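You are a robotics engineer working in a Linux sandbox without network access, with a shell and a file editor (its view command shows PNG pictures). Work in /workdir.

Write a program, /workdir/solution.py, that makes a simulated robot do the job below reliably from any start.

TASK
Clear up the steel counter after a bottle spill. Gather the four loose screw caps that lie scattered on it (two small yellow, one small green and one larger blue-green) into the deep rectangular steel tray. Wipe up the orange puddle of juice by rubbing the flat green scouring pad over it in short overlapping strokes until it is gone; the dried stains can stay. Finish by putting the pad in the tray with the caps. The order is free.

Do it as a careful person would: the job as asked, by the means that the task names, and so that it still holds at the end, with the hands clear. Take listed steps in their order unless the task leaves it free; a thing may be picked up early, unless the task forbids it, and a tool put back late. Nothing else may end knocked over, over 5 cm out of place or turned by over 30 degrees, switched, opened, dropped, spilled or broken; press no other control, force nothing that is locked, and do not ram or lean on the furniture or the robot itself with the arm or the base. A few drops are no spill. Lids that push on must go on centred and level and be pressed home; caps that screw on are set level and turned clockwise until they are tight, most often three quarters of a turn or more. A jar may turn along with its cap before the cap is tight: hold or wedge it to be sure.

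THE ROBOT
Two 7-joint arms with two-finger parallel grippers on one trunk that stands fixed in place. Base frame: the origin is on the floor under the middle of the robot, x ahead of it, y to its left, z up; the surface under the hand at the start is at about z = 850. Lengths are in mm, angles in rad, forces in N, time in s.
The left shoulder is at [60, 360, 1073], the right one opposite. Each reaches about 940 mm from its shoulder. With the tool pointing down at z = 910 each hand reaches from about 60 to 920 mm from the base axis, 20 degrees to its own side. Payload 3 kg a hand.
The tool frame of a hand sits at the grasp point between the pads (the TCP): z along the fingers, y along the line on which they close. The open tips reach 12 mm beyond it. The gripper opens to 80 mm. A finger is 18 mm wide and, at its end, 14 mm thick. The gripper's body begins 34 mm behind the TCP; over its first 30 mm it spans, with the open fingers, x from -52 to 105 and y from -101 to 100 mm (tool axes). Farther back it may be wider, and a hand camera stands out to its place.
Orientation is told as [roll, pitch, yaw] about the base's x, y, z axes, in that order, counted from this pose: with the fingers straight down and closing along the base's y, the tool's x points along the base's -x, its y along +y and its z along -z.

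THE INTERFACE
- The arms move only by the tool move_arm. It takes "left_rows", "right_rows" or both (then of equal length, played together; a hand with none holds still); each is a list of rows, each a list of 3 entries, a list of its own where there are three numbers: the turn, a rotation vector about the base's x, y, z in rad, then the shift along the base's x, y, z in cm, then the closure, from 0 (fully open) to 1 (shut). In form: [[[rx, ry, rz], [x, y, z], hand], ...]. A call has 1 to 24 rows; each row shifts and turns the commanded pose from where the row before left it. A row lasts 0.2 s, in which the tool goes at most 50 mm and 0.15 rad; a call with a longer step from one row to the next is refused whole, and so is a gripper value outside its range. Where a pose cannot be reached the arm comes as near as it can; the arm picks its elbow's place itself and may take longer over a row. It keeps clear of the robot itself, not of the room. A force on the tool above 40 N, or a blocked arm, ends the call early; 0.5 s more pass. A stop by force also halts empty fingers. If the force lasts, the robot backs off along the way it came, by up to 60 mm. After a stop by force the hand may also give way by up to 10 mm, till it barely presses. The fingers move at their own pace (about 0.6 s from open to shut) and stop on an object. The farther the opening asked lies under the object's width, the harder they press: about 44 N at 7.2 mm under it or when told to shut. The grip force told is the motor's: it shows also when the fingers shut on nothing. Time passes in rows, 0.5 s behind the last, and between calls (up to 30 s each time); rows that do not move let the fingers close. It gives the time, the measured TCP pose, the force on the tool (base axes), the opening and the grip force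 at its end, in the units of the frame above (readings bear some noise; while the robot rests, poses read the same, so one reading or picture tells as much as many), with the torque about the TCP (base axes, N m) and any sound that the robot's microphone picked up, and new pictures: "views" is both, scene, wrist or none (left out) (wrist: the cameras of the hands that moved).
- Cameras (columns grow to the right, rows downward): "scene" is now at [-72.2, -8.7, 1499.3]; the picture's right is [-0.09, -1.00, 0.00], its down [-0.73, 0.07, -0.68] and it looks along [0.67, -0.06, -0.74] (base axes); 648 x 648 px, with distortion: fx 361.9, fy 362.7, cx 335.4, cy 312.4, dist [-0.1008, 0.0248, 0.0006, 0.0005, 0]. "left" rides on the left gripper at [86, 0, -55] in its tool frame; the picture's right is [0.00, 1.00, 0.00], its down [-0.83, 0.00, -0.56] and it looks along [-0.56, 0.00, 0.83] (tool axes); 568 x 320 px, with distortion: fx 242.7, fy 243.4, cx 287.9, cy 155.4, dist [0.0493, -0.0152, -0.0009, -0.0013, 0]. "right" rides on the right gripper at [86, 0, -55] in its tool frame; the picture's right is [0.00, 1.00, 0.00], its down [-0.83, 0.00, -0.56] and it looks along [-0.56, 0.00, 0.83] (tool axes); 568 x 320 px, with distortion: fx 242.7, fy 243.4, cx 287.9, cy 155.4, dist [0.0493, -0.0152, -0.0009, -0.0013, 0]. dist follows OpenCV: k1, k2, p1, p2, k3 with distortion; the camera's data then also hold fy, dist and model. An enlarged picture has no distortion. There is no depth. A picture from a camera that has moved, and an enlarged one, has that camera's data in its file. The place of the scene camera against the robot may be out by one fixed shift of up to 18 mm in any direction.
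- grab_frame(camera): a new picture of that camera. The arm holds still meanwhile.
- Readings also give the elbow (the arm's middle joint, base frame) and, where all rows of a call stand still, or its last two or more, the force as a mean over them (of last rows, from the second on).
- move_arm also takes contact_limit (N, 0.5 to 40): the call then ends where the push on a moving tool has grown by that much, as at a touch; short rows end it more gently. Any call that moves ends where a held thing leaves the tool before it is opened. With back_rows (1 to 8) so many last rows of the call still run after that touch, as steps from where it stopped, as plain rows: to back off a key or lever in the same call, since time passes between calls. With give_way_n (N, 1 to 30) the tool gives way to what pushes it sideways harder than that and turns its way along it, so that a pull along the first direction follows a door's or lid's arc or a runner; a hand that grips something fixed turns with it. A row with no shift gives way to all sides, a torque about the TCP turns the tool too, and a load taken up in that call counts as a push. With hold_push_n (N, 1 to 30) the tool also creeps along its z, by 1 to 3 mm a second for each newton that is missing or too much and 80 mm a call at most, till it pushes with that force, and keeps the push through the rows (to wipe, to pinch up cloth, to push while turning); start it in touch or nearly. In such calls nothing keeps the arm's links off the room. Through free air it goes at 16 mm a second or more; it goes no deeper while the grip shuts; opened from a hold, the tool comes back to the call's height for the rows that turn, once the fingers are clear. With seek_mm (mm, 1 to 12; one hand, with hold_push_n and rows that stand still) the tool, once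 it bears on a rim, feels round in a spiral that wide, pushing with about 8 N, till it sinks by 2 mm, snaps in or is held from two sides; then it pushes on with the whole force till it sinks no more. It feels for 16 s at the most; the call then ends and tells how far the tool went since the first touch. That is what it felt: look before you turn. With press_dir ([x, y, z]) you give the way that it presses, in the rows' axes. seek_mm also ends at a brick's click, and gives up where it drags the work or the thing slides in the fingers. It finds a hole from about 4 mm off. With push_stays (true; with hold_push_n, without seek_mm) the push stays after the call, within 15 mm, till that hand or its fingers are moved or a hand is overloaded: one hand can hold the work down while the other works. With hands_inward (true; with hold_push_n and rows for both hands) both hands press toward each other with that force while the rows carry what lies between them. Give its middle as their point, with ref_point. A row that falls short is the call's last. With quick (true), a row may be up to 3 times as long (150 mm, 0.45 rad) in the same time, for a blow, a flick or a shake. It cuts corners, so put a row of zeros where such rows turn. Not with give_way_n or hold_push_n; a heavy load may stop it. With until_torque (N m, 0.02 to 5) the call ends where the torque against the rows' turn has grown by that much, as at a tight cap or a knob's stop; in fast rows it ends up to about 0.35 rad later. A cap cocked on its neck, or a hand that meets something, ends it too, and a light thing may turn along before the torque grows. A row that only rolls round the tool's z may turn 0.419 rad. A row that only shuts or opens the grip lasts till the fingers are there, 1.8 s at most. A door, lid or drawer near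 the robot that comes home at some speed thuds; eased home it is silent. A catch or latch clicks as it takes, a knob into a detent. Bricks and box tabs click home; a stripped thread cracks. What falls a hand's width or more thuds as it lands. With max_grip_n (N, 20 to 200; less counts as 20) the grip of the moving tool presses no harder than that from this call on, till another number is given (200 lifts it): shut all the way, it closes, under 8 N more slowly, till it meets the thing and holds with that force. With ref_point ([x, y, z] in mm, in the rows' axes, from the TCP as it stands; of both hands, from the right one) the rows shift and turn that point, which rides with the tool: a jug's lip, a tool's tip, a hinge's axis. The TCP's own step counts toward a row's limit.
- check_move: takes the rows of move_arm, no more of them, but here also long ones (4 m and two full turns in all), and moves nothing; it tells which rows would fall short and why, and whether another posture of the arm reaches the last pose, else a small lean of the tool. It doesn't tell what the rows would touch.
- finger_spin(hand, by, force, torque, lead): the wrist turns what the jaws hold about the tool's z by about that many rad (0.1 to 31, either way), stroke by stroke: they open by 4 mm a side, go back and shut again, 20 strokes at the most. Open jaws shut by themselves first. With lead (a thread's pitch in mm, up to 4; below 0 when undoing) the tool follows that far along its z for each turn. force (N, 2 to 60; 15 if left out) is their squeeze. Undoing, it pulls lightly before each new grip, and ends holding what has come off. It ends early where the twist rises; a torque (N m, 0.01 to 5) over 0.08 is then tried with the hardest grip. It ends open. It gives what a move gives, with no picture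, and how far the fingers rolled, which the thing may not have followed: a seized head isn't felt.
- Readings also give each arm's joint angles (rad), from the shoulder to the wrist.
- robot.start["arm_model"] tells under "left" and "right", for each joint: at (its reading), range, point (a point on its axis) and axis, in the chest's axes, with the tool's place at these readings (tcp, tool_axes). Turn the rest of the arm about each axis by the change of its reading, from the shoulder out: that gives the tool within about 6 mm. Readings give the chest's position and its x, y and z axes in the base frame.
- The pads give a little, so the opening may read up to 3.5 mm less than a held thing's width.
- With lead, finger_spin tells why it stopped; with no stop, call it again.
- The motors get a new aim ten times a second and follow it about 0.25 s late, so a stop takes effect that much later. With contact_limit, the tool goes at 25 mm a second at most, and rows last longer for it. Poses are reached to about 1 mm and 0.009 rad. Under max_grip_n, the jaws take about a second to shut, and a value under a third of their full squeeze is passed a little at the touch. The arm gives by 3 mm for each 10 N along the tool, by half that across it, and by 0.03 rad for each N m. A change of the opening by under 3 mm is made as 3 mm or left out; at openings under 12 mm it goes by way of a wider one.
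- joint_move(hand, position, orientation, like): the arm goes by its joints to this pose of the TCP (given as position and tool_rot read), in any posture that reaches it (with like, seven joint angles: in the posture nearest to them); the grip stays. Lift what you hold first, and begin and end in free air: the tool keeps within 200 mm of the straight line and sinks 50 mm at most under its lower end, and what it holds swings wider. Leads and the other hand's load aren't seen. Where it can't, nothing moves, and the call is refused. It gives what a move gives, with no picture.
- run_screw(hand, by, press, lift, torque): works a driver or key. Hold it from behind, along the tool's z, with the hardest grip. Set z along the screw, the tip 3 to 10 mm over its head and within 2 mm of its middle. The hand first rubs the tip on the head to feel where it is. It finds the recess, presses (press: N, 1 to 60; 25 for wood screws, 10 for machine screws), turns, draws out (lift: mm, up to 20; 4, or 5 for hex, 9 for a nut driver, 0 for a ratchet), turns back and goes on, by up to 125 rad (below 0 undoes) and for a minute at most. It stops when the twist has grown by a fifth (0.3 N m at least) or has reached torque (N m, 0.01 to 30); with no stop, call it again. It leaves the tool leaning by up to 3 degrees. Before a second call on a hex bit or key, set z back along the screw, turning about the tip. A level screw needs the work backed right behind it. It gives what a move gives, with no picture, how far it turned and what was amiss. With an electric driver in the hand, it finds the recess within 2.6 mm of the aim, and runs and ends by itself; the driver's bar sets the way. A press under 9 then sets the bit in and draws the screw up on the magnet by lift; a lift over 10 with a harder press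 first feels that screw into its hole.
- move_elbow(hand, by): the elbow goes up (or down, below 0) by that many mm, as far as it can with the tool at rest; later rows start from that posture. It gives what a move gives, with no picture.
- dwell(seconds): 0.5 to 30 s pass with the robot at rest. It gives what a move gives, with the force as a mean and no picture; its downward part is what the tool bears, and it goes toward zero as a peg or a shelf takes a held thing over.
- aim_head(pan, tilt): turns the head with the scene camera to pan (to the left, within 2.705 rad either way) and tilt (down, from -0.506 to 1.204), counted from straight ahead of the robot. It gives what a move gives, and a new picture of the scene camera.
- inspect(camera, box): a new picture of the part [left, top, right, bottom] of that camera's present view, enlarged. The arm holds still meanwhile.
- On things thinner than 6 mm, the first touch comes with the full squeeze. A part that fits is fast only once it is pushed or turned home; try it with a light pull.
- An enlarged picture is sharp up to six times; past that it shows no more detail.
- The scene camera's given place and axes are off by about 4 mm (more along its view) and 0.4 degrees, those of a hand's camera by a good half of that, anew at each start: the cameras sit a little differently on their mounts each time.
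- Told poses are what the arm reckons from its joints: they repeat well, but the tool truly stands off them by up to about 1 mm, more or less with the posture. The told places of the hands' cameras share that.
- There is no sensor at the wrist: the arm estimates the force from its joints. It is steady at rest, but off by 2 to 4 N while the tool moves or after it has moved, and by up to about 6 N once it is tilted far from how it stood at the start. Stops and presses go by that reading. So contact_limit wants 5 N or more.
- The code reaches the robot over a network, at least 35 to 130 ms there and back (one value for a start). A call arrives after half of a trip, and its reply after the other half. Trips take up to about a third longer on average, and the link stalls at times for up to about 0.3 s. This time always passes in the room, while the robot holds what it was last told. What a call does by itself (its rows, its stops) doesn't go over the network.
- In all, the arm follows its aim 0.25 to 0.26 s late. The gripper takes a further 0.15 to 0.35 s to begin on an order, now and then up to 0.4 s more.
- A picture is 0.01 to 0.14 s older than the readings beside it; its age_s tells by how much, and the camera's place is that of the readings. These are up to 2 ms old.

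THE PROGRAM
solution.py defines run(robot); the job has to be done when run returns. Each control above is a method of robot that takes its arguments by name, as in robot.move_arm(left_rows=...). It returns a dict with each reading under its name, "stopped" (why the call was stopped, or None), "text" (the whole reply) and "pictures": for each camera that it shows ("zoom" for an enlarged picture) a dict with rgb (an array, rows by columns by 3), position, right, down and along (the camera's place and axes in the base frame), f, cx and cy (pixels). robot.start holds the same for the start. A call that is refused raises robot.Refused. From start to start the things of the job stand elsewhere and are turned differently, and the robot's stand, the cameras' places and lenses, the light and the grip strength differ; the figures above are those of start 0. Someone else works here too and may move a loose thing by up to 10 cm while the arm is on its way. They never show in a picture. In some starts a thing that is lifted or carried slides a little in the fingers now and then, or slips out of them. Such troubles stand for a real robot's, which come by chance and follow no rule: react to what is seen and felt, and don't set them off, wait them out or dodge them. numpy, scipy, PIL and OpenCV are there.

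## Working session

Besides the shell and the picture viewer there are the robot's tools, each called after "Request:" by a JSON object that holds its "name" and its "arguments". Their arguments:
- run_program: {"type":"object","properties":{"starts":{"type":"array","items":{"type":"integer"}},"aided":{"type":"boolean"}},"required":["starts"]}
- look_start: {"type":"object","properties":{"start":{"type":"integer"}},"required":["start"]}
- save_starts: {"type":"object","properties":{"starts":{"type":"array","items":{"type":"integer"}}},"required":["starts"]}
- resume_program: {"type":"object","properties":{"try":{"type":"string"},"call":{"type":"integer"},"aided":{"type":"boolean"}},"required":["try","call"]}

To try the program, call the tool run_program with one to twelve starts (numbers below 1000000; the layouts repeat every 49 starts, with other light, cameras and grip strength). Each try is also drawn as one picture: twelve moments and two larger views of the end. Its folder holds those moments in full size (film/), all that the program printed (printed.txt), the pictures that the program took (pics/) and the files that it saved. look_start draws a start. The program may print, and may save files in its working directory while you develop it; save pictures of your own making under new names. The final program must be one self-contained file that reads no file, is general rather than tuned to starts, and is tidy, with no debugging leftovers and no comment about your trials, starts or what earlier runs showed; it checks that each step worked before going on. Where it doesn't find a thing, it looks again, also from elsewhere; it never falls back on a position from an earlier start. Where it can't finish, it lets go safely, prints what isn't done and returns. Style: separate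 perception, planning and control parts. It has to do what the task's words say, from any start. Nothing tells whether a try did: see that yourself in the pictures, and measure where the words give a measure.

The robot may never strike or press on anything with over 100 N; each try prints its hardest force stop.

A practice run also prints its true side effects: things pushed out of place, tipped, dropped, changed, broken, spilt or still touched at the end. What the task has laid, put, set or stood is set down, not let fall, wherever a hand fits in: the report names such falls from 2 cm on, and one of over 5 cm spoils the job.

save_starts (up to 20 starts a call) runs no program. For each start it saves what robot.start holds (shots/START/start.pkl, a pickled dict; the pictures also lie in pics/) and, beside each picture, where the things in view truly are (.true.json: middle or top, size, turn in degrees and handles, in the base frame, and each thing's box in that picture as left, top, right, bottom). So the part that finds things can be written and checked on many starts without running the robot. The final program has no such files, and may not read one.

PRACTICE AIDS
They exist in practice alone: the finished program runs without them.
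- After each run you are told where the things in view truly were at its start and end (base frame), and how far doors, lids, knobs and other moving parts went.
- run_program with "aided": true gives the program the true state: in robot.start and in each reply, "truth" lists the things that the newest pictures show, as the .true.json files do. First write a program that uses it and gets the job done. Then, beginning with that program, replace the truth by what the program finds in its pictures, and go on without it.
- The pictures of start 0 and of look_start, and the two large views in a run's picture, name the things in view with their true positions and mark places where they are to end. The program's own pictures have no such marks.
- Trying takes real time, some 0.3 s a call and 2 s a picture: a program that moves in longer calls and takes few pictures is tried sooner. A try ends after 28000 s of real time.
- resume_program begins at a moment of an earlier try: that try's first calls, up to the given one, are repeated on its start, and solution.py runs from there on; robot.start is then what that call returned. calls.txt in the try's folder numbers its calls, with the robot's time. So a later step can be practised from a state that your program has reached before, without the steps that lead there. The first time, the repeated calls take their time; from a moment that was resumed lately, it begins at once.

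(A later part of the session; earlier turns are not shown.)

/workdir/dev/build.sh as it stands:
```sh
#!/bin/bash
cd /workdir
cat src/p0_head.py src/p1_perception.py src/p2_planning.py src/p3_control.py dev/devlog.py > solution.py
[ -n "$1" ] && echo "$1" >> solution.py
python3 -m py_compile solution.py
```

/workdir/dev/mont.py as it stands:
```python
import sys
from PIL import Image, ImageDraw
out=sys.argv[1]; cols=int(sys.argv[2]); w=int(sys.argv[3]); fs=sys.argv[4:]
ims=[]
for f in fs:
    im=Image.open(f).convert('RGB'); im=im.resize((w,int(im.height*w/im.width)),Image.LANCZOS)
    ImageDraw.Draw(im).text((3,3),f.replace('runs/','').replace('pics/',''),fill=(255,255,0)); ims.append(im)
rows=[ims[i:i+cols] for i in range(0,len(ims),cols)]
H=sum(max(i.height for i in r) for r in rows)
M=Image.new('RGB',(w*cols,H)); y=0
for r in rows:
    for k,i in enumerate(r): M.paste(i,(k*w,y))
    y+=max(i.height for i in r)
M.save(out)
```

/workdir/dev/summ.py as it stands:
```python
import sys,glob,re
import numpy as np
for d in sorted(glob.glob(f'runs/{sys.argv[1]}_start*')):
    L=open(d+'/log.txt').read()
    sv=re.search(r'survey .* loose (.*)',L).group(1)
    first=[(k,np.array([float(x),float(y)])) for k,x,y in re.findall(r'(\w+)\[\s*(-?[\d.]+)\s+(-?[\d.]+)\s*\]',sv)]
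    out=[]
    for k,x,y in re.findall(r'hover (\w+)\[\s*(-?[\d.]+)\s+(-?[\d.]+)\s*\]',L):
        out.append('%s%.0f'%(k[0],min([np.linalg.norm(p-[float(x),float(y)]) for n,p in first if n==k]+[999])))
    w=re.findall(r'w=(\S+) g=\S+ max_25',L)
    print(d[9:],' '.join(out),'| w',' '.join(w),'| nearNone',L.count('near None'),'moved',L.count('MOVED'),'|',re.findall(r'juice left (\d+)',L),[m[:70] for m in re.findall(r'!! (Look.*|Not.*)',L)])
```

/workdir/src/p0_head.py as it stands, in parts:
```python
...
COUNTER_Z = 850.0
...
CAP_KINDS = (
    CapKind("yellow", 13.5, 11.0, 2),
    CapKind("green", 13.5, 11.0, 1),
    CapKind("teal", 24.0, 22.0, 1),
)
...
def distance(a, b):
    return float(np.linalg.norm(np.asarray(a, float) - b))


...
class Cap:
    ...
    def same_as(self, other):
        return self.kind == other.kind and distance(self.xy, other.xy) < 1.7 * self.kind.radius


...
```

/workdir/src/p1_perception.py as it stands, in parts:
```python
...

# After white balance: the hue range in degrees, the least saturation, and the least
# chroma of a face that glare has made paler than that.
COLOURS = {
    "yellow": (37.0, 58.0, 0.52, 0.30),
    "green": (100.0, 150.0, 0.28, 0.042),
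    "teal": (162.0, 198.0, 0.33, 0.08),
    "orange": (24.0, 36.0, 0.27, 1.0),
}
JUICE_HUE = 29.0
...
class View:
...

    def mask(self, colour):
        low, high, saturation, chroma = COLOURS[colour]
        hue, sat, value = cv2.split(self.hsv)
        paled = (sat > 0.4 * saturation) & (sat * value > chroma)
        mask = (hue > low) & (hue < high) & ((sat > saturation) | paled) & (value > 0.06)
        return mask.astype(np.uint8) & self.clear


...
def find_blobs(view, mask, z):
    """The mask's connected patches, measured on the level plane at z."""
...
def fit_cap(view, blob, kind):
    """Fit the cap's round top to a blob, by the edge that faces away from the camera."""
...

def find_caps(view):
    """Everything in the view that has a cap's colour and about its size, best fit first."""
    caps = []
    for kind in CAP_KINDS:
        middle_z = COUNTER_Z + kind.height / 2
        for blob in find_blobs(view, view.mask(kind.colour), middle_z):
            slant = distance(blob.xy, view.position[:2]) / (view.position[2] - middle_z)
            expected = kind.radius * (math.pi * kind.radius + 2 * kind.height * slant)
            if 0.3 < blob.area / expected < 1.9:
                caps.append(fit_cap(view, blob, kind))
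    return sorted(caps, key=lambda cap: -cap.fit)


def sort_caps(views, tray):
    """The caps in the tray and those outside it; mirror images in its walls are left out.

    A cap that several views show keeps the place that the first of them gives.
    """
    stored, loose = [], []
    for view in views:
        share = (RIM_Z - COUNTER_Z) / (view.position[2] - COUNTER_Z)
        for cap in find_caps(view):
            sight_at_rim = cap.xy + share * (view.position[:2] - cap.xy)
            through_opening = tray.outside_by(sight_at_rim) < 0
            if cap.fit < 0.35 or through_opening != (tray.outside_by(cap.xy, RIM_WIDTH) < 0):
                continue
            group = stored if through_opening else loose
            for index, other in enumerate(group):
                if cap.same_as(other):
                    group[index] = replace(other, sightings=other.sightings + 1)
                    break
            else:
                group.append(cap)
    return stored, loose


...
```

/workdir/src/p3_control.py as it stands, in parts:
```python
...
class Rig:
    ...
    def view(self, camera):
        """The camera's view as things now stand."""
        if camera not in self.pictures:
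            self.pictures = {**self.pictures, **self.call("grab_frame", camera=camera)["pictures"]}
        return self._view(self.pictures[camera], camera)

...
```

```bash
cd /workdir; python3 - <<'E'
p='src/p1_perception.py'; s=open(p).read()
s=s.replace('''    def mask(self, colour):
        low, high, saturation, chroma = COLOURS[colour]
        hue, sat, value = cv2.split(self.hsv)
        paled = (sat > 0.4 * saturation) & (sat * value > chroma)
        mask = (hue > low) & (hue < high) & ((sat > saturation) | paled) & (value > 0.06)
        return mask.astype(np.uint8) & self.clear
''','''    def mask(self, colour, with_glare=False):
        low, high, saturation = COLOURS[colour]
        hue, sat, value = cv2.split(self.hsv)
        vivid = sat > saturation
        if with_glare:
            vivid |= (sat > 0.4 * saturation) & (sat * value > GLARE_CHROMA[colour])
        mask = (hue > low) & (hue < high) & vivid & (value > 0.06)
        return mask.astype(np.uint8) & self.clear
''')
s=s.replace('''# After white balance: the hue range in degrees, the least saturation, and the least
# chroma of a face that glare has made paler than that.
COLOURS = {
    "yellow": (37.0, 58.0, 0.52, 0.30),
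    "green": (100.0, 150.0, 0.28, 0.042),
    "teal": (162.0, 198.0, 0.33, 0.08),
    "orange": (24.0, 36.0, 0.27, 1.0),
}''','''# Hue range in degrees and least saturation, after white balance.
COLOURS = {
    "yellow": (37.0, 58.0, 0.52),
    "green": (100.0, 150.0, 0.28),
    "teal": (162.0, 198.0, 0.33),
    "orange": (24.0, 36.0, 0.27),
}
# Glare makes a cap's top pale, but leaves it at least this chroma.
GLARE_CHROMA = {"yellow": 0.30, "green": 0.042, "teal": 0.08}''')
old=s[s.index('def find_caps(view):'):s.index('def sort_caps(')]
new='''def find_caps(view):
    """Everything in the view that has a cap's colour, size and round top, best fit first."""
    found = []
    for kind, with_glare in itertools.product(CAP_KINDS, (False, True)):
        middle_z = COUNTER_Z + kind.height / 2
        for blob in find_blobs(view, view.mask(kind.colour, with_glare), middle_z):
            slant = distance(blob.xy, view.position[:2]) / (view.position[2] - middle_z)
            expected = kind.radius * (math.pi * kind.radius + 2 * kind.height * slant)
            if 0.3 < blob.area / expected < 1.9:
                cap = fit_cap(view, blob, kind)
                if cap.fit > (0.7 if with_glare else 0.35):
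                    found.append(cap)
    caps = []
    for cap in sorted(found, key=lambda cap: -cap.fit):
        if not any(cap.same_as(other) for other in caps):
            caps.append(cap)
    return caps


'''
s=s.replace(old,new)
s=s.replace('if cap.fit < 0.35 or through_opening != (tray','if through_opening != (tray')
open(p,'w').write(s)
E
dev/build.sh; python3 dev/t13.py > /tmp/t13.txt; wc -l /tmp/t13.txt; cut -c1-150 /tmp/t13.txt | head -70
```

```text
11 /tmp/t13.txt
464
1042/003_right.png ['NEW yellow[ 460. -399.] f0.86 d999']
1042/049_left.png ['NEW green[ 616. -206.] f0.74 d999']
492/003_right.png ['NEW yellow[ 528. -400.] f0.88 d999']
492/029_left.png ['NEW green[497.  84.] f0.93 d999']
492/033_left.png ['NEW green[497.  84.] f0.92 d999']
492/053_left.png ['NEW green[ 625. -206.] f0.73 d999']
545/029_left.png ['NEW green[457.  81.] f0.94 d999']
545/033_left.png ['NEW green[457.  81.] f0.93 d999']
597/045_left.png ['NEW teal[564. -73.] f0.73 d999']
597/049_left.png ['NEW teal[563. -73.] f0.80 d999']
```

Request:
{"name": "run_program", "arguments": {"starts": [7015,12309,30394,58717,77779,104583,220028,343068,451310,600026,731004,888884]}}

```text
start 7015: the program ran to its end; ended at 179 s after 63 calls; force stops 0; side effects: none; picture: runs/010_start7015/film.png
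truly, at the start (base frame, mm): lid middle [320.0, 80.0, 855.0], turned -90.0 degrees; steel pan middle [517.0, -131.0, 900.0], turned 157.0 degrees; lid middle [350.0, -400.0, 855.0], turned -90.0 degrees; lid middle [450.0, -410.0, 861.0], turned -90.0 degrees; lid middle [420.0, 90.0, 855.0], turned -90.0 degrees; scouring pad middle [600.0, 170.0, 855.0]; used mug middle [810.0, -370.0, 897.0], turned 110.0 degrees; hand scoop middle [780.0, -170.0, 871.0], turned -85.0 degrees; sanitiser bottle trigger middle [923.0, -433.0, 1075.0], turned to -0.0 degrees (shut 0.0, open 20.0); lid middle [910.0, -230.0, 956.0], turned -90.0 degrees; mug middle [840.0, -330.0, 1497.0], turned -140.0 degrees; dinner plate middle [900.0, 140.0, 1462.0], turned -113.0 degrees; dinner plate middle [900.0, 140.0, 1469.0], turned -69.0 degrees; dinner plate middle [900.0, 140.0, 1475.0], turned -88.0 degrees; nail brush middle [560.0, -550.0, 867.0], turned -102.0 degrees; dinner plate middle [900.0, 140.0, 1481.0], turned -115.0 degrees
truly, at the end (base frame, mm): lid middle [539.0, -190.0, 859.0], turned -126.0 degrees; steel pan middle [516.0, -130.0, 900.0], turned 157.0 degrees; lid middle [559.0, -137.0, 859.0], turned -116.0 degrees; lid middle [514.0, -75.0, 865.0], turned -112.0 degrees; scouring pad middle [492.0, -138.0, 873.0]; nail brush middle [560.0, -550.0, 867.0], turned -102.0 degrees
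truly, parts that move: sanitiser bottle trigger turns from 0 (shut) to 20 (open) degrees: -0 at the start, -0 to -0 on the way, -0 at the end; kitchen scale tare button slides from 0 (shut) to 2 (open) mm: -0 at the start, -0 to -0 on the way, -0 at the end; first fridge door turns from 0 (shut) to 105 (open) degrees: 0 at the start, 0 to 0 on the way, 0 at the end; fridge power switch turns from -9 (shut) to 9 (open) degrees: 9 at the start, 9 to 9 on the way, 9 at the end; fridge thermostat dial turns from -60 (shut) to 60 (open) degrees: 0 at the start, 0 to 0 on the way, 0 at the end
The caps and the pad are in the tray, and the puddle is wiped up.

start 12309: the program ran to its end; ended at 189 s after 63 calls; force stops 0; side effects: none; picture: runs/010_start12309/film.png
truly, at the start (base frame, mm): lid middle [401.0, 80.0, 855.0], turned -90.0 degrees; steel pan middle [544.0, -172.0, 900.0], turned 2.0 degrees; lid middle [431.0, -400.0, 855.0], turned -90.0 degrees; lid middle [531.0, -410.0, 861.0], turned -90.0 degrees; lid middle [501.0, 90.0, 855.0], turned -90.0 degrees; scouring pad middle [600.0, 170.0, 855.0]; teaspoon middle [811.0, 300.0, 857.0], turned -80.0 degrees; dinner plate middle [900.0, 140.0, 1462.0], turned -113.0 degrees; dinner plate middle [900.0, 140.0, 1469.0], turned -69.0 degrees; dinner plate middle [900.0, 140.0, 1475.0], turned -88.0 degrees; dinner plate middle [900.0, 140.0, 1481.0], turned -115.0 degrees; kitchen scale tare button middle [854.0, 15.0, 869.0], slid to -0.0 (shut 0.0, open 2.0)
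truly, at the end (base frame, mm): steel pan middle [544.0, -172.0, 900.0], turned 2.0 degrees; lid middle [586.0, -163.0, 859.0], turned -103.0 degrees; lid middle [516.0, -123.0, 865.0], turned -93.0 degrees; lid middle [589.0, -227.0, 859.0], turned -65.0 degrees; scouring pad middle [523.0, -189.0, 874.0]; nail brush middle [641.0, -550.0, 867.0], turned -102.0 degrees
truly, parts that move: kitchen scale tare button slides from 0 (shut) to 2 (open) mm: -0 at the start, -0 to -0 on the way, -0 at the end; fridge power switch turns from -9 (shut) to 9 (open) degrees: 9 at the start, 9 to 9 on the way, 9 at the end; fridge thermostat dial turns from -60 (shut) to 60 (open) degrees: 0 at the start, 0 to 0 on the way, 0 at the end; first fridge door turns from 0 (shut) to 105 (open) degrees: 0 at the start, 0 to 0 on the way, 0 at the end
The caps and the pad are in the tray, and the puddle is wiped up.

start 30394: the program ran to its end; ended at 184 s after 63 calls; force stops 0; side effects: none; picture: runs/010_start30394/film.png
truly, at the start (base frame, mm): lid middle [441.0, 80.0, 855.0], turned -90.0 degrees; steel pan middle [588.0, -189.0, 900.0], turned 178.0 degrees; lid middle [471.0, -400.0, 855.0], turned -90.0 degrees; lid middle [571.0, -410.0, 861.0], turned -90.0 degrees; lid middle [541.0, 90.0, 855.0], turned -90.0 degrees; scouring pad middle [650.0, 170.0, 855.0]; mug middle [890.0, -330.0, 1497.0], turned -140.0 degrees; nail brush middle [681.0, -550.0, 867.0], turned -102.0 degrees
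truly, at the end (base frame, mm): steel pan middle [588.0, -189.0, 900.0], turned 178.0 degrees; lid middle [637.0, -180.0, 859.0], turned -112.0 degrees; lid middle [565.0, -142.0, 865.0], turned -88.0 degrees; lid middle [538.0, -206.0, 859.0], turned -96.0 degrees; scouring pad middle [575.0, -209.0, 873.0]; nail brush middle [681.0, -550.0, 867.0], turned -102.0 degrees
truly, parts that move: kitchen scale tare button slides from 0 (shut) to 2 (open) mm: -0 at the start, -0 to -0 on the way, -0 at the end; fridge power switch turns from -9 (shut) to 9 (open) degrees: 9 at the start, 9 to 9 on the way, 9 at the end; fridge thermostat dial turns from -60 (shut) to 60 (open) degrees: 0 at the start, 0 to 0 on the way, 0 at the end; first fridge door turns from 0 (shut) to 105 (open) degrees: 0 at the start, 0 to 0 on the way, 0 at the end
The caps and the pad are in the tray, and the puddle is wiped up.

start 58717: the program ran to its end; ended at 187 s after 62 calls; force stops 0; side effects: none; picture: runs/010_start58717/film.png
truly, at the start (base frame, mm): lid middle [394.0, 30.0, 855.0], turned -90.0 degrees; steel pan middle [475.0, -228.0, 900.0], turned 77.0 degrees; lid middle [424.0, -450.0, 855.0], turned -90.0 degrees; lid middle [524.0, -460.0, 861.0], turned -90.0 degrees; lid middle [494.0, 40.0, 855.0], turned -90.0 degrees; scouring pad middle [650.0, 120.0, 855.0]; teaspoon middle [804.0, 250.0, 857.0], turned -80.0 degrees; nail brush middle [634.0, -600.0, 867.0], turned -102.0 degrees; dinner plate middle [950.0, 90.0, 1462.0], turned -113.0 degrees; kitchen scale tare button middle [848.0, -35.0, 869.0], slid to -0.0 (shut 0.0, open 2.0); dinner plate middle [950.0, 90.0, 1469.0], turned -69.0 degrees; dinner plate middle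 [950.0, 90.0, 1475.0], turned -88.0 degrees; dinner plate middle [950.0, 90.0, 1481.0], turned -115.0 degrees
truly, at the end (base frame, mm): lid middle [506.0, -187.0, 859.0], turned -7.0 degrees; steel pan middle [475.0, -228.0, 900.0], turned 77.0 degrees; lid middle [422.0, -243.0, 865.0], turned -21.0 degrees; lid middle [481.0, -178.0, 859.0], turned -147.0 degrees; scouring pad middle [484.0, -250.0, 873.0]; nail brush middle [634.0, -600.0, 867.0], turned -102.0 degrees
truly, parts that move: kitchen scale tare button slides from 0 (shut) to 2 (open) mm: -0 at the start, -0 to -0 on the way, -0 at the end; fridge power switch turns from -9 (shut) to 9 (open) degrees: 9 at the start, 9 to 9 on the way, 9 at the end; fridge thermostat dial turns from -60 (shut) to 60 (open) degrees: 0 at the start, 0 to 0 on the way, 0 at the end; first fridge door turns from 0 (shut) to 105 (open) degrees: 0 at the start, 0 to 0 on the way, 0 at the end
The caps and the pad are in the tray, and the puddle is wiped up.

start 77779: the program ran to its end; ended at 292 s after 104 calls; force stops 1, the hardest at 40 N; side effects: none; picture: runs/010_start77779/film.png
truly, at the start (base frame, mm): lid middle [364.0, 80.0, 855.0], turned -90.0 degrees; steel pan middle [538.0, -176.0, 900.0], turned -176.0 degrees; lid middle [394.0, -400.0, 855.0], turned -90.0 degrees; lid middle [494.0, -410.0, 861.0], turned -90.0 degrees; lid middle [464.0, 90.0, 855.0], turned -90.0 degrees; scouring pad middle [650.0, 170.0, 855.0]; dinner plate middle [950.0, 140.0, 1462.0], turned -113.0 degrees; dinner plate middle [950.0, 140.0, 1469.0], turned -69.0 degrees; dinner plate middle [950.0, 140.0, 1475.0], turned -88.0 degrees; dinner plate middle [950.0, 140.0,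 1481.0], turned -115.0 degrees; teaspoon middle [774.0, 300.0, 857.0], turned -80.0 degrees; clear tub lid middle [924.0, 290.0, 956.0], turned -87.0 degrees; kitchen scale tare button middle [818.0, 15.0, 869.0], slid to -0.0 (shut 0.0, open 2.0); nail brush middle [604.0, -550.0, 867.0], turned -102.0 degrees; hand scoop middle [824.0, -170.0, 871.0], turned -85.0 degrees; used mug middle [854.0, -370.0, 897.0], turned 110.0 degrees
truly, at the end (base frame, mm): lid middle [495.0, -232.0, 859.0], turned -51.0 degrees; steel pan middle [538.0, -176.0, 900.0], turned -176.0 degrees; lid middle [597.0, -157.0, 859.0], turned -72.0 degrees; lid middle [513.0, -124.0, 865.0], turned -84.0 degrees; lid middle [593.0, -234.0, 859.0], turned -119.0 degrees; scouring pad middle [534.0, -188.0, 874.0]; nail brush middle [604.0, -550.0, 867.0], turned -102.0 degrees; teaspoon middle [774.0, 300.0, 857.0], turned -80.0 degrees; sanitiser bottle trigger middle [967.0, -434.0, 1075.0], turned to -0.0 degrees (shut 0.0, open 20.0); dish brush middle [614.0, -740.0, 870.0], turned -86.0 degrees; used mug middle [854.0, -370.0, 897.0], turned 110.0 degrees; steel scourer middle [882.0, -501.0, 866.0]; clear tub lid middle [924.0, 290.0, 956.0], turned -87.0 degrees; mug middle [890.0, -460.0, 1497.0], turned -157.0 degrees
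truly, parts that move: kitchen scale tare button slides from 0 (shut) to 2 (open) mm: -0 at the start, -0 to -0 on the way, -0 at the end; first fridge door turns from 0 (shut) to 105 (open) degrees: 0 at the start, 0 to 0 on the way, 0 at the end; fridge power switch turns from -9 (shut) to 9 (open) degrees: 9 at the start, 9 to 9 on the way, 9 at the end; fridge thermostat dial turns from -60 (shut) to 60 (open) degrees: 0 at the start, 0 to 0 on the way, 0 at the end; sanitiser bottle trigger turns from 0 (shut) to 20 (open) degrees: -0 at the start, -0 to -0 on the way, -0 at the end
Looking again: the teal cap is not where it was set down.
Looking again: the right hand does not hold its load.
Looking again: the right hand does not hold its load.
Looking again: a cap is not in sight.
The caps and the pad are in the tray, and the puddle is wiped up.

start 104583: the program ran to its end; ended at 242 s after 84 calls; force stops 0; side effects: none; picture: runs/010_start104583/film.png
truly, at the start (base frame, mm): lid middle [436.0, 80.0, 855.0], turned -90.0 degrees; steel pan middle [611.0, -155.0, 900.0], turned 58.0 degrees; lid middle [466.0, -400.0, 855.0], turned -90.0 degrees; lid middle [566.0, -410.0, 861.0], turned -90.0 degrees; lid middle [536.0, 90.0, 855.0], turned -90.0 degrees; scouring pad middle [700.0, 170.0, 855.0]
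truly, at the end (base frame, mm): steel pan middle [611.0, -155.0, 900.0], turned 58.0 degrees; lid middle [673.0, -153.0, 859.0], turned 164.0 degrees; lid middle [601.0, -86.0, 865.0], turned -16.0 degrees; lid middle [644.0, -128.0, 859.0], turned -10.0 degrees; scouring pad middle [585.0, -166.0, 864.0]; nail brush middle [676.0, -550.0, 867.0], turned -102.0 degrees
truly, parts that move: kitchen scale tare button slides from 0 (shut) to 2 (open) mm: -0 at the start, -0 to -0 on the way, -0 at the end; first fridge door turns from 0 (shut) to 105 (open) degrees: 0 at the start, 0 to 0 on the way, 0 at the end; fridge power switch turns from -9 (shut) to 9 (open) degrees: 9 at the start, 9 to 9 on the way, 9 at the end; fridge thermostat dial turns from -60 (shut) to 60 (open) degrees: 0 at the start, 0 to 0 on the way, 0 at the end
Looking again: the teal cap is not where it was set down.
Looking again: the yellow cap is not where it was set down.
Looking again: a cap is not in sight.
Looking again: a cap is not in sight.
Looking again: a cap is not in sight.
Looking again: a cap is not in sight.
Looking again: a cap is not in sight.
Looking again: a cap is not in sight.
The caps and the pad are in the tray, and the puddle is wiped up.

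start 220028: the program ran to its end; ended at 181 s after 63 calls; force stops 0; side effects: none; picture: runs/010_start220028/film.png
truly, at the start (base frame, mm): lid middle [478.0, 80.0, 855.0], turned -90.0 degrees; steel pan middle [598.0, -207.0, 900.0], turned -174.0 degrees; lid middle [508.0, -400.0, 855.0], turned -90.0 degrees; lid middle [608.0, -410.0, 861.0], turned -90.0 degrees; lid middle [578.0, 90.0, 855.0], turned -90.0 degrees; scouring pad middle [700.0, 170.0, 855.0]
truly, at the end (base frame, mm): steel pan middle [598.0, -207.0, 900.0], turned -174.0 degrees; lid middle [639.0, -199.0, 859.0], turned -91.0 degrees; lid middle [568.0, -158.0, 865.0], turned -94.0 degrees; lid middle [514.0, -212.0, 859.0], turned -173.0 degrees; scouring pad middle [571.0, -229.0, 873.0]; nail brush middle [718.0, -550.0, 867.0], turned -102.0 degrees
truly, parts that move: fridge power switch turns from -9 (shut) to 9 (open) degrees: 9 at the start, 9 to 9 on the way, 9 at the end; kitchen scale tare button slides from 0 (shut) to 2 (open) mm: -0 at the start, -0 to -0 on the way, -0 at the end; fridge thermostat dial turns from -60 (shut) to 60 (open) degrees: 0 at the start, 0 to 0 on the way, 0 at the end; first fridge door turns from 0 (shut) to 105 (open) degrees: 0 at the start, 0 to 0 on the way, 0 at the end
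The caps and the pad are in the tray, and the puddle is wiped up.

start 343068: the program ran to its end; ended at 408 s after 144 calls; force stops 0; side effects: none; picture: runs/010_start343068/film.png
truly, at the start (base frame, mm): lid middle [436.0, 80.0, 855.0], turned -90.0 degrees; steel pan middle [548.0, -215.0, 900.0], turned -5.0 degrees; lid middle [466.0, -400.0, 855.0], turned -90.0 degrees; lid middle [566.0, -410.0, 861.0], turned -90.0 degrees; lid middle [536.0, 90.0, 855.0], turned -90.0 degrees; scouring pad middle [650.0, 170.0, 855.0]; mug middle [890.0, -330.0, 1497.0], turned -140.0 degrees; mug middle [890.0, -460.0, 1497.0], turned -157.0 degrees
truly, at the end (base frame, mm): steel pan middle [548.0, -215.0, 900.0], turned -5.0 degrees; lid middle [466.0, -399.0, 855.0], turned -90.0 degrees; lid middle [599.0, -272.0, 865.0], turned -171.0 degrees; lid middle [498.0, -223.0, 859.0], turned -101.0 degrees; scouring pad middle [537.0, -227.0, 869.0]; nail brush middle [676.0, -550.0, 867.0], turned -102.0 degrees; dish brush middle [686.0, -740.0, 870.0], turned -86.0 degrees; steel scourer middle [882.0, -500.0, 866.0]; kitchen scale tare button middle [890.0, 15.0, 869.0], slid to -0.0 (shut 0.0, open 2.0); teaspoon middle [846.0, 300.0, 857.0], turned -80.0 degrees; mug middle [890.0, -460.0, 1497.0], turned -157.0 degrees
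truly, parts that move: sanitiser bottle trigger turns from 0 (shut) to 20 (open) degrees: -0 at the start, -0 to -0 on the way, -0 at the end; fridge power switch turns from -9 (shut) to 9 (open) degrees: 9 at the start, 9 to 9 on the way, 9 at the end; fridge thermostat dial turns from -60 (shut) to 60 (open) degrees: 0 at the start, 0 to 0 on the way, 0 at the end; first fridge door turns from 0 (shut) to 105 (open) degrees: 0 at the start, 0 to 0 on the way, 0 at the end; kitchen scale tare button slides from 0 (shut) to 2 (open) mm: -0 at the start, -0 to -0 on the way, -0 at the end
Looking again: the right hand did not arrive (stopped in row 9 (right hand): the held thing left the tool; the commanded pose is now the measured one).
Looking again: the right hand did not arrive (stopped in row 5 (right hand): the held thing left the tool; the commanded pose is now the measured one).
Looking again: the fingers met something beside the yellow cap.
Looking again: the fingers met something beside the yellow cap.
Looking again: the fingers met something beside the yellow cap.
Looking again: the fingers met something beside the yellow cap.
Looking again: a cap is not in sight.
Looking again: a cap is not in sight.
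Looking again: a cap is not in sight.
Looking again: a cap is not in sight.
Looking again: a cap is not in sight.
Looking again: a cap is not in sight.
Looking again: a cap is not in sight.
Looking again: a cap is not in sight.
Looking again: a cap is not in sight.
Looking again: a cap is not in sight.
Not done: a yellow cap is not in the tray.

start 451310: the program ran to its end; ended at 452 s after 165 calls; force stops 0; side effects: bulk cleaner/cap is still touched; picture: runs/010_start451310/film.png
truly, at the start (base frame, mm): lid middle [451.0, 80.0, 855.0], turned -90.0 degrees; steel pan middle [620.0, -120.0, 900.0], turned 164.0 degrees; lid middle [481.0, -400.0, 855.0], turned -90.0 degrees; lid middle [581.0, -410.0, 861.0], turned -90.0 degrees; lid middle [551.0, 90.0, 855.0], turned -90.0 degrees; scouring pad middle [650.0, 170.0, 855.0]; mug middle [890.0, -330.0, 1497.0], turned -140.0 degrees; side plate middle [950.0, -130.0, 1460.0], turned -113.0 degrees; side plate middle [950.0, -130.0, 1466.0], turned -69.0 degrees
truly, at the end (base frame, mm): lid middle [565.0, -165.0, 859.0], turned -104.0 degrees; steel pan middle [620.0, -120.0, 900.0], turned 164.0 degrees; lid middle [481.0, -400.0, 855.0], turned -90.0 degrees; lid middle [435.0, -523.0, 1177.0], turned 180.0 degrees; lid middle [552.0, -110.0, 859.0], turned -108.0 degrees; scouring pad middle [611.0, -134.0, 862.0]; nail brush middle [691.0, -550.0, 867.0], turned -102.0 degrees
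truly, parts that move: kitchen scale tare button slides from 0 (shut) to 2 (open) mm: -0 at the start, -0 to -0 on the way, -0 at the end; fridge power switch turns from -9 (shut) to 9 (open) degrees: 9 at the start, 9 to 9 on the way, 9 at the end; fridge thermostat dial turns from -60 (shut) to 60 (open) degrees: 0 at the start, 0 to 0 on the way, 0 at the end; first fridge door turns from 0 (shut) to 105 (open) degrees: 0 at the start, 0 to 0 on the way, 0 at the end
Looking again: the teal cap is not where it was set down.
Looking again: the right hand does not hold its load.
Looking again: the right hand does not hold its load.
Looking again: the teal cap is not where it was seen.
Looking again: the right hand does not hold its load.
Looking again: the right hand does not hold its load.
Looking again: the teal cap is not where it was seen.
Looking again: the teal cap is not where it was seen.
Looking again: the teal cap is not where it was seen.
Looking again: a cap is not in sight.
Looking again: the right hand does not hold its load.
Looking again: the right hand does not hold its load.
Looking again: a cap is not in sight.
Looking again: a cap is not in sight.
Looking again: a cap is not in sight.
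Looking again: a cap is not in sight.
Not done: a yellow cap is not in the tray; a teal cap is not in the tray.

start 600026: the program ran to its end; ended at 178 s after 63 calls; force stops 0; side effects: none; picture: runs/010_start600026/film.png
truly, at the start (base frame, mm): lid middle [325.0, 80.0, 855.0], turned -90.0 degrees; steel pan middle [472.0, -177.0, 900.0], turned -177.0 degrees; lid middle [355.0, -400.0, 855.0], turned -90.0 degrees; lid middle [455.0, -410.0, 861.0], turned -90.0 degrees; lid middle [425.0, 90.0, 855.0], turned -90.0 degrees; scouring pad middle [600.0, 170.0, 855.0]; sanitiser bottle trigger middle [928.0, -433.0, 1075.0], turned to -0.0 degrees (shut 0.0, open 20.0); used mug middle [815.0, -370.0, 897.0], turned 110.0 degrees; lid middle [915.0, -230.0, 956.0], turned -90.0 degrees
truly, at the end (base frame, mm): steel pan middle [472.0, -177.0, 900.0], turned -177.0 degrees; lid middle [520.0, -163.0, 859.0], turned -104.0 degrees; lid middle [448.0, -128.0, 865.0], turned -92.0 degrees; lid middle [524.0, -219.0, 859.0], turned -74.0 degrees; scouring pad middle [459.0, -193.0, 873.0]; nail brush middle [565.0, -550.0, 867.0], turned -102.0 degrees
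truly, parts that move: sanitiser bottle trigger turns from 0 (shut) to 20 (open) degrees: -0 at the start, -0 to -0 on the way, -0 at the end; kitchen scale tare button slides from 0 (shut) to 2 (open) mm: -0 at the start, -0 to -0 on the way, -0 at the end; first fridge door turns from 0 (shut) to 105 (open) degrees: 0 at the start, 0 to 0 on the way, 0 at the end; fridge power switch turns from -9 (shut) to 9 (open) degrees: 9 at the start, 9 to 9 on the way, 9 at the end; fridge thermostat dial turns from -60 (shut) to 60 (open) degrees: 0 at the start, 0 to 0 on the way, 0 at the end
The caps and the pad are in the tray, and the puddle is wiped up.

start 731004: the program ran to its end; ended at 181 s after 63 calls; force stops 0; side effects: none; picture: runs/010_start731004/film.png
truly, at the start (base frame, mm): lid middle [434.0, 80.0, 855.0], turned -90.0 degrees; steel pan middle [531.0, -203.0, 900.0], turned -171.0 degrees; lid middle [464.0, -400.0, 855.0], turned -90.0 degrees; lid middle [564.0, -410.0, 861.0], turned -90.0 degrees; lid middle [534.0, 90.0, 855.0], turned -90.0 degrees; scouring pad middle [700.0, 170.0, 855.0]
truly, at the end (base frame, mm): lid middle [497.0, -263.0, 859.0], turned -97.0 degrees; steel pan middle [531.0, -203.0, 900.0], turned -171.0 degrees; lid middle [500.0, -154.0, 865.0], turned -103.0 degrees; lid middle [487.0, -229.0, 859.0], turned -62.0 degrees; scouring pad middle [554.0, -226.0, 866.0]; nail brush middle [674.0, -550.0, 867.0], turned -102.0 degrees
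truly, parts that move: first fridge door turns from 0 (shut) to 105 (open) degrees: 0 at the start, 0 to 0 on the way, 0 at the end; fridge power switch turns from -9 (shut) to 9 (open) degrees: 9 at the start, 9 to 9 on the way, 9 at the end; kitchen scale tare button slides from 0 (shut) to 2 (open) mm: -0 at the start, -0 to -0 on the way, -0 at the end; fridge thermostat dial turns from -60 (shut) to 60 (open) degrees: 0 at the start, 0 to 0 on the way, 0 at the end
The caps and the pad are in the tray, and the puddle is wiped up.

start 888884: the program ran to its end; ended at 181 s after 62 calls; force stops 0; side effects: none; picture: runs/010_start888884/film.png
truly, at the start (base frame, mm): lid middle [333.0, 30.0, 855.0], turned -90.0 degrees; steel pan middle [466.0, -214.0, 900.0], turned 1.0 degrees; lid middle [363.0, -450.0, 855.0], turned -90.0 degrees; lid middle [463.0, -460.0, 861.0], turned -90.0 degrees; lid middle [433.0, 40.0, 855.0], turned -90.0 degrees; scouring pad middle [600.0, 120.0, 855.0]; dinner plate middle [900.0, 90.0, 1462.0], turned -113.0 degrees; dinner plate middle [900.0, 90.0, 1469.0], turned -69.0 degrees; dinner plate middle [900.0, 90.0, 1475.0], turned -88.0 degrees; dinner plate middle [900.0, 90.0, 1481.0], turned -115.0 degrees; nail brush middle [573.0, -600.0, 867.0], turned -102.0 degrees; clear tub lid middle [893.0, 240.0, 956.0], turned -87.0 degrees; teaspoon middle [743.0, 250.0, 857.0], turned -80.0 degrees; used mug middle [823.0, -420.0, 897.0], turned 110.0 degrees; sanitiser bottle trigger middle [937.0, -483.0, 1075.0], turned to -0.0 degrees (shut 0.0, open 20.0); clear tub middle [893.0, 240.0, 900.0], turned -87.0 degrees
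truly, at the end (base frame, mm): steel pan middle [466.0, -214.0, 900.0], turned 1.0 degrees; lid middle [510.0, -206.0, 859.0], turned -105.0 degrees; lid middle [441.0, -165.0, 865.0], turned -93.0 degrees; lid middle [511.0, -271.0, 859.0], turned -68.0 degrees; scouring pad middle [447.0, -231.0, 874.0]; nail brush middle [573.0, -600.0, 867.0], turned -102.0 degrees
truly, parts that move: sanitiser bottle trigger turns from 0 (shut) to 20 (open) degrees: -0 at the start, -0 to -0 on the way, -0 at the end; kitchen scale tare button slides from 0 (shut) to 2 (open) mm: -0 at the start, -0 to -0 on the way, -0 at the end; first fridge door turns from 0 (shut) to 105 (open) degrees: 0 at the start, 0 to 0 on the way, 0 at the end; fridge power switch turns from -9 (shut) to 9 (open) degrees: 9 at the start, 9 to 9 on the way, 9 at the end; fridge thermostat dial turns from -60 (shut) to 60 (open) degrees: 0 at the start, 0 to 0 on the way, 0 at the end
The caps and the pad are in the tray, and the puddle is wiped up.
```

```bash
cd /workdir; python3 dev/summ.py 010 | cut -c1-200; grep -v "tray fit" runs/010_start451310/log.txt | sed -n 1,62p | cut -c1-230
```

```text
start104583 t2 y2 g4 y5 P9 | w 46.8 26.4 26.4 26.7 | nearNone 0 moved 0 | ['0', '0'] ['Looking again: the teal cap is not where it was set down.', 'Looking again: the yellow cap is not where it was se
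start12309 t2 y2 g4 y4 P9 | w 46.7 26.2 26.2 26.2 | nearNone 0 moved 0 | ['0', '0'] []
start220028 t2 y3 g0 y1 P10 | w 47.2 26.3 26.4 26.4 | nearNone 0 moved 0 | ['0', '0'] []
start30394 t3 y4 g6 y8 P16 | w 46.8 26.3 26.3 26.3 | nearNone 0 moved 0 | ['0', '0'] []
start343068 t7 t75 y2 y2 g3 y4 y3 y2 y2 y2 y3 y3 P23 | w 47.3 47.0 26.3 26.3 | nearNone 0 moved 0 | ['0', '0', '0'] ['Looking again: the right hand did not arrive (stopped in row 9 (right ', 'Looking 
start451310 t15 y5 y6 g0 y1 y5 y5 y5 y6 y6 y6 P1 y5 y6 y5 y6 | w 46.5 46.7 26.4 26.2 46.5 46.5 46.5 46.5 46.5 | nearNone 0 moved 0 | ['0', '0', '0'] ['Looking again: the teal cap is not where it was s
start58717 t2 y1 g3 y4 P8 | w 47.3 26.6 26.3 26.3 | nearNone 0 moved 0 | ['0', '0'] []
start600026 t2 y2 g4 y4 P13 | w 46.8 26.3 26.3 26.3 | nearNone 0 moved 0 | ['0', '0'] []
start7015 t2 y5 g2 y2 P6 | w 46.8 26.4 26.4 26.4 | nearNone 0 moved 0 | ['0', '0'] []
start731004 t5 y1 g5 y4 P19 | w 47.7 26.5 26.2 26.2 | nearNone 0 moved 0 | ['0', '0'] []
start77779 t2 y2 y2 g4 y4 y2 y2 t107 y3 P15 | w 47.2 46.8 26.1 26.1 46.8 47.6 26.5 | nearNone 0 moved 0 | ['0', '0'] ['Looking again: the teal cap is not where it was set down.', 'Looking again: the r
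start888884 t4 y3 g6 y5 P9 | w 46.6 26.2 26.4 26.4 | nearNone 0 moved 0 | ['0', '0'] []
[8] t=3.8 l Pose[ 526.9  186.5 1180. ]y-20l-14 F=[-1.1 -0.1  1. ] w=13.9 g=0.0  
[8] t=3.8 r Pose[ 527.7 -432.7 1180. ]y20l-14 F=[-0.7  1.2 -1. ] w=13.9 g=0.1  
[12] t=7.5 r Pose[ 637.4 -125.4 1109.8]y90l-18 F=[1.1 0.5 0.4] w=80.0 g=0.0  
  # survey Tray[ 619.6 -123.8]164.2 stored [] loose [green[451.3  80.9]0.76x2 yellow[552.   90.5]0.74x2 teal[ 581.4 -398.1]0.50x3 yellow[ 478.9 -397.8]0.76x2 green[285.7  75.7]0.69x1] Pad[649.8 171.9]97.8/0.91 [500.1 223. ] [-18. 
[17] t=10.2 r Pose[ 580.6 -398.8  994.9]y94l0 F=[ 0.9  0.1 -0.9] w=73.9 g=0.0  
  # hover teal[ 580.2 -413.3]0.83x1 Pose[ 580.2 -413.3  863. ]y94l0 73.39
[19] t=12.1 r Pose[ 580.7 -411.3  995.7]y94l-0 F=[ 1.1  0.5 -0.1] w=73.9 g=0.0  
[24] t=16.6 r Pose[ 581.2 -414.1  899.3]y94l-0 F=[0.9 0.4 0. ] w=73.9 g=0.0 cont8.0 
  # near teal[ 580.6 -414.7]0.89x1
[28] t=19.4 r Pose[ 580.1 -414.4  863.1]y94l0 F=[ 0.2  1.6 -0.3] w=73.9 g=0.1 cont8.0 
[30] t=21.2 r Pose[ 580.  -414.4  863.1]y94l0 F=[ 0.   1.7 -0.2] w=46.5 g=25.3 max_25.0 
  # rest Pose[655.9 -87.3 865. ]y74l0 15.40 567.42
[38] t=24.7 r Pose[656.2 -86.6 995.3]y74l0 F=[ 0.3 -1.  -1.2] w=46.5 g=25.2  
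[50] t=31.1 r Pose[656.6 -86.9 866.8]y74l-0 F=[-0.6 -0.4  3.8] w=46.5 g=25.4 cont8.0 
[54] t=32.9 r Pose[656.6 -86.9 866.8]y74l-0 F=[ 0.1  0.1 -0.4] w=60.4 g=0.1  
[58] t=34.7 r Pose[655.2 -87.9 992.7]y74l0 F=[-1.2  1.8 -0.6] w=60.4 g=0.1  
  # placed []
!! Looking again: the teal cap is not where it was set down.
[65] t=37.5 l Pose[ 509.7  185.9 1180.1]y-20l-14 F=[-0.6 -0.4  1.2] w=13.9 g=0.0  
[65] t=37.5 r Pose[ 509.1 -433.5 1179.6]y20l-15 F=[-0.4  1.5 -0.5] w=46.5 g=24.7  
[71] t=40.3 r Pose[ 619.3 -123.9 1109.5]y90l-17 F=[ 0.6 -0.5 -0.2] w=79.4 g=0.1  
  # survey Tray[ 620.1 -123.4]164.2 stored [] loose [green[450.9  80.8]0.75x2 yellow[551.6  90.8]0.74x2 yellow[ 479.3 -398.8]0.75x2 green[286.   75.9]0.69x1] Pad[649.2 171.7]97.4/0.86 [500.6 223.4] [-17.5  -0.2   0. ]
[77] t=42.9 r Pose[ 478.8 -398.8  994.9]y94l-0 F=[-0.1  0.1  0.5] w=53.0 g=0.1  
  # hover yellow[ 480.3 -403. ]0.87x1 Pose[ 480.3 -403.   863. ]y94l0 91.22
[79] t=44.0 r Pose[ 481.4 -403.1  995.4]y94l-0 F=[0.3 0.3 0.1] w=53.0 g=0.1  
[88] t=49.0 r Pose[ 479.3 -403.   887.2]y94l0 F=[ 0.6  1.5 -0.5] w=53.0 g=0.0 cont8.0 
  # near yellow[ 481.4 -419.1]0.65x1
[94] t=50.8 r Pose[ 479.9 -403.4  995.4]y94l-0 F=[ 1.1 -0.1 -0.4] w=53.0 g=0.1  
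  # hover yellow[ 480.4 -403.1]0.88x1 Pose[ 480.4 -403.1  863. ]y94l0 91.31
[96] t=51.9 r Pose[ 480.9 -403.3  995.4]y94l0 F=[0.8 0.  0. ] w=53.0 g=0.1  
[104] t=56.8 r Pose[ 480.5 -402.6  887.1]y94l-0 F=[ 0.   0.1 -1. ] w=53.0 g=0.2 cont8.0 
  # near yellow[ 481.9 -418.4]0.66x1
[107] t=58.8 r Pose[ 480.7 -403.6  863.3]y95l-0 F=[-0.7  1.5 -1.7] w=53.0 g=0.1 cont8.0 
[110] t=60.2 r Pose[ 480.9 -403.5  863.2]y94l0 F=[-0.2  0.7 -0.8] w=46.7 g=25.3 max_25.0 
!! Looking again: the right hand does not hold its load.
[112] t=61.6 r Pose[ 480.9 -403.6  863.3]y94l0 F=[-0.1  0.7 -0.9] w=60.6 g=0.1  
[117] t=65.0 r Pose[ 480.7 -403.2  995.5]y94l0 F=[ 0.3  1.2 -1.2] w=60.6 g=0.1  
[124] t=67.9 l Pose[ 510.1  186.3 1180. ]y-20l-14 F=[-1.7  0.4  0.6] w=13.9 g=0.1  
[124] t=67.9 r Pose[ 510.4 -432.6 1179.9]y20l-14 F=[ 1.   0.3 -0.8] w=46.7 g=24.7  
[132] t=71.6 r Pose[ 620.2 -125.5 1109.6]y90l-17 F=[ 0.4  0.1 -0.2] w=79.8 g=0.1  
  # survey Tray[ 619.9 -123.8]164.3 stored [] loose [green[450.9  81.2]0.74x2 yellow[551.7  90.8]0.74x2 yellow[ 479.5 -398.1]0.75x2 green[286.2  76.1]0.69x1] Pad[649.4 172.1]97.4/0.87 [500.4 223.2] [-17.8  -0.4   0. ]
[138] t=75.4 r Pose[ 511.  -431.7 1179.1]y20l-14 F=[-0.1  0.2  0.1] w=79.8 g=0.1  
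[142] t=77.2 l Pose[450.7  81.2 995.9]y-56l0 F=[0.  0.7 0.4] w=52.8 g=0.0  
  # hover green[451.2  80.5]0.84x1 Pose[451.2  80.5 863. ]y-56l0 16.54
[145] t=78.3 l Pose[451.3  80.2 994.6]y-56l-0 F=[0.4 0.9 0.2] w=52.8 g=0.1  
[152] t=83.1 l Pose[451.2  80.2 887.6]y-56l-0 F=[-0.2  0.2 -0.1] w=52.8 g=0.0 cont8.0 
  # near green[450.   81.6]0.90x1
[156] t=85.2 l Pose[449.9  80.8 863.1]y-56l0 F=[-0.8  0.6  0.6] w=52.8 g=0.0 cont8.0 
[159] t=86.9 l Pose[449.9  80.9 863.2]y-55l0 F=[-0.5  0.7 -0.3] w=26.4 g=25.3 max_25.0 
  # rest Pose[ 583.6 -160.4  865. ]y-106l0 15.40 650.30
[167] t=90.1 l Pose[ 583.9 -160.1  995.4]y-106l-0 F=[ 0.  -0.1  2.1] w=26.4 g=24.6  
[180] t=96.5 l Pose[ 583.7 -160.9  866.9]y-106l0 F=[-0.4  0.9  6.1] w=26.2 g=24.8 cont8.0 
[184] t=98.3 l Pose[ 583.7 -160.9  866.9]y-106l0 F=[ 0.2 -0.2  2.2] w=40.3 g=0.1  
[187] t=100.1 l Pose[ 583.6 -159.8  993. ]y-106l-0 F=[-2.3 -0.3 -1. ] w=40.3 g=0.0  
  # placed [green[ 582.3 -163.4]0.85x1]
[193] t=102.9 l Pose[555.8 122.  995.1]y-96l14 F=[-1.9  1.7  0.6] w=53.4 g=0.0  
  # hover yellow[550.6  90.7]0.85x1 Pose[550.6  90.7 864.8]y-96l14 18.45
[196] t=104.0 l Pose[553.8 123.3 994.7]y-96l14 F=[-1.9  1.5  0.9] w=53.4 g=0.1  
[206] t=109.7 l Pose[550.8  97.  890.1]y-95l14 F=[-0.6  1.   1.5] w=53.4 g=0.0 cont8.0 
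  # near yellow[550.3  92.9]0.89x1
[209] t=111.8 l Pose[550.4  91.7 864.7]y-96l14 F=[-2.8  0.8 -0.1] w=53.4 g=0.0 cont8.0 
[213] t=113.8 l Pose[550.4  91.6 864.7]y-96l14 F=[-2.8  0.7 -0.1] w=26.2 g=24.9 max_25.0 
```

```bash
cd /workdir; ls runs/010_start451310/pics | grep png | head -24 | tr '\n' ' '; P=runs/010_start451310/pics; python3 dev/mont.py /tmp/m1.png 3 500 $P/004_right.png $P/006_right.png $P/009_right.png $P/012_right.png $P/013_right.png $P/014_right.png 2>&1 | tail -1
```

```text
000_left.png 000_right.png 000_scene.png 001_left.png 001_right.png 001_scene.png 002_right.png 003_right.png 003_scene.png 005_right.png 009_right.png 009_scene.png 013_right.png 014_left.png 014_right.png 014_scene.png 015_right.png 016_right.png 016_scene.png 018_right.png 020_right.png 020_scene.png 022_right.png 029_left.png FileNotFoundError: [Errno 2] No such file or directory: 'runs/010_start451310/pics/004_right.png'
```

```bash
cd /workdir; P=runs/010_start451310/pics; python3 dev/mont.py /tmp/m1.png 3 500 $P/003_right.png $P/005_right.png $P/009_right.png $P/013_right.png $P/014_right.png $P/015_right.png $P/016_right.png $P/018_right.png $P/022_right.png 2>&1 | tail -1
```

```text
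(no output)
```

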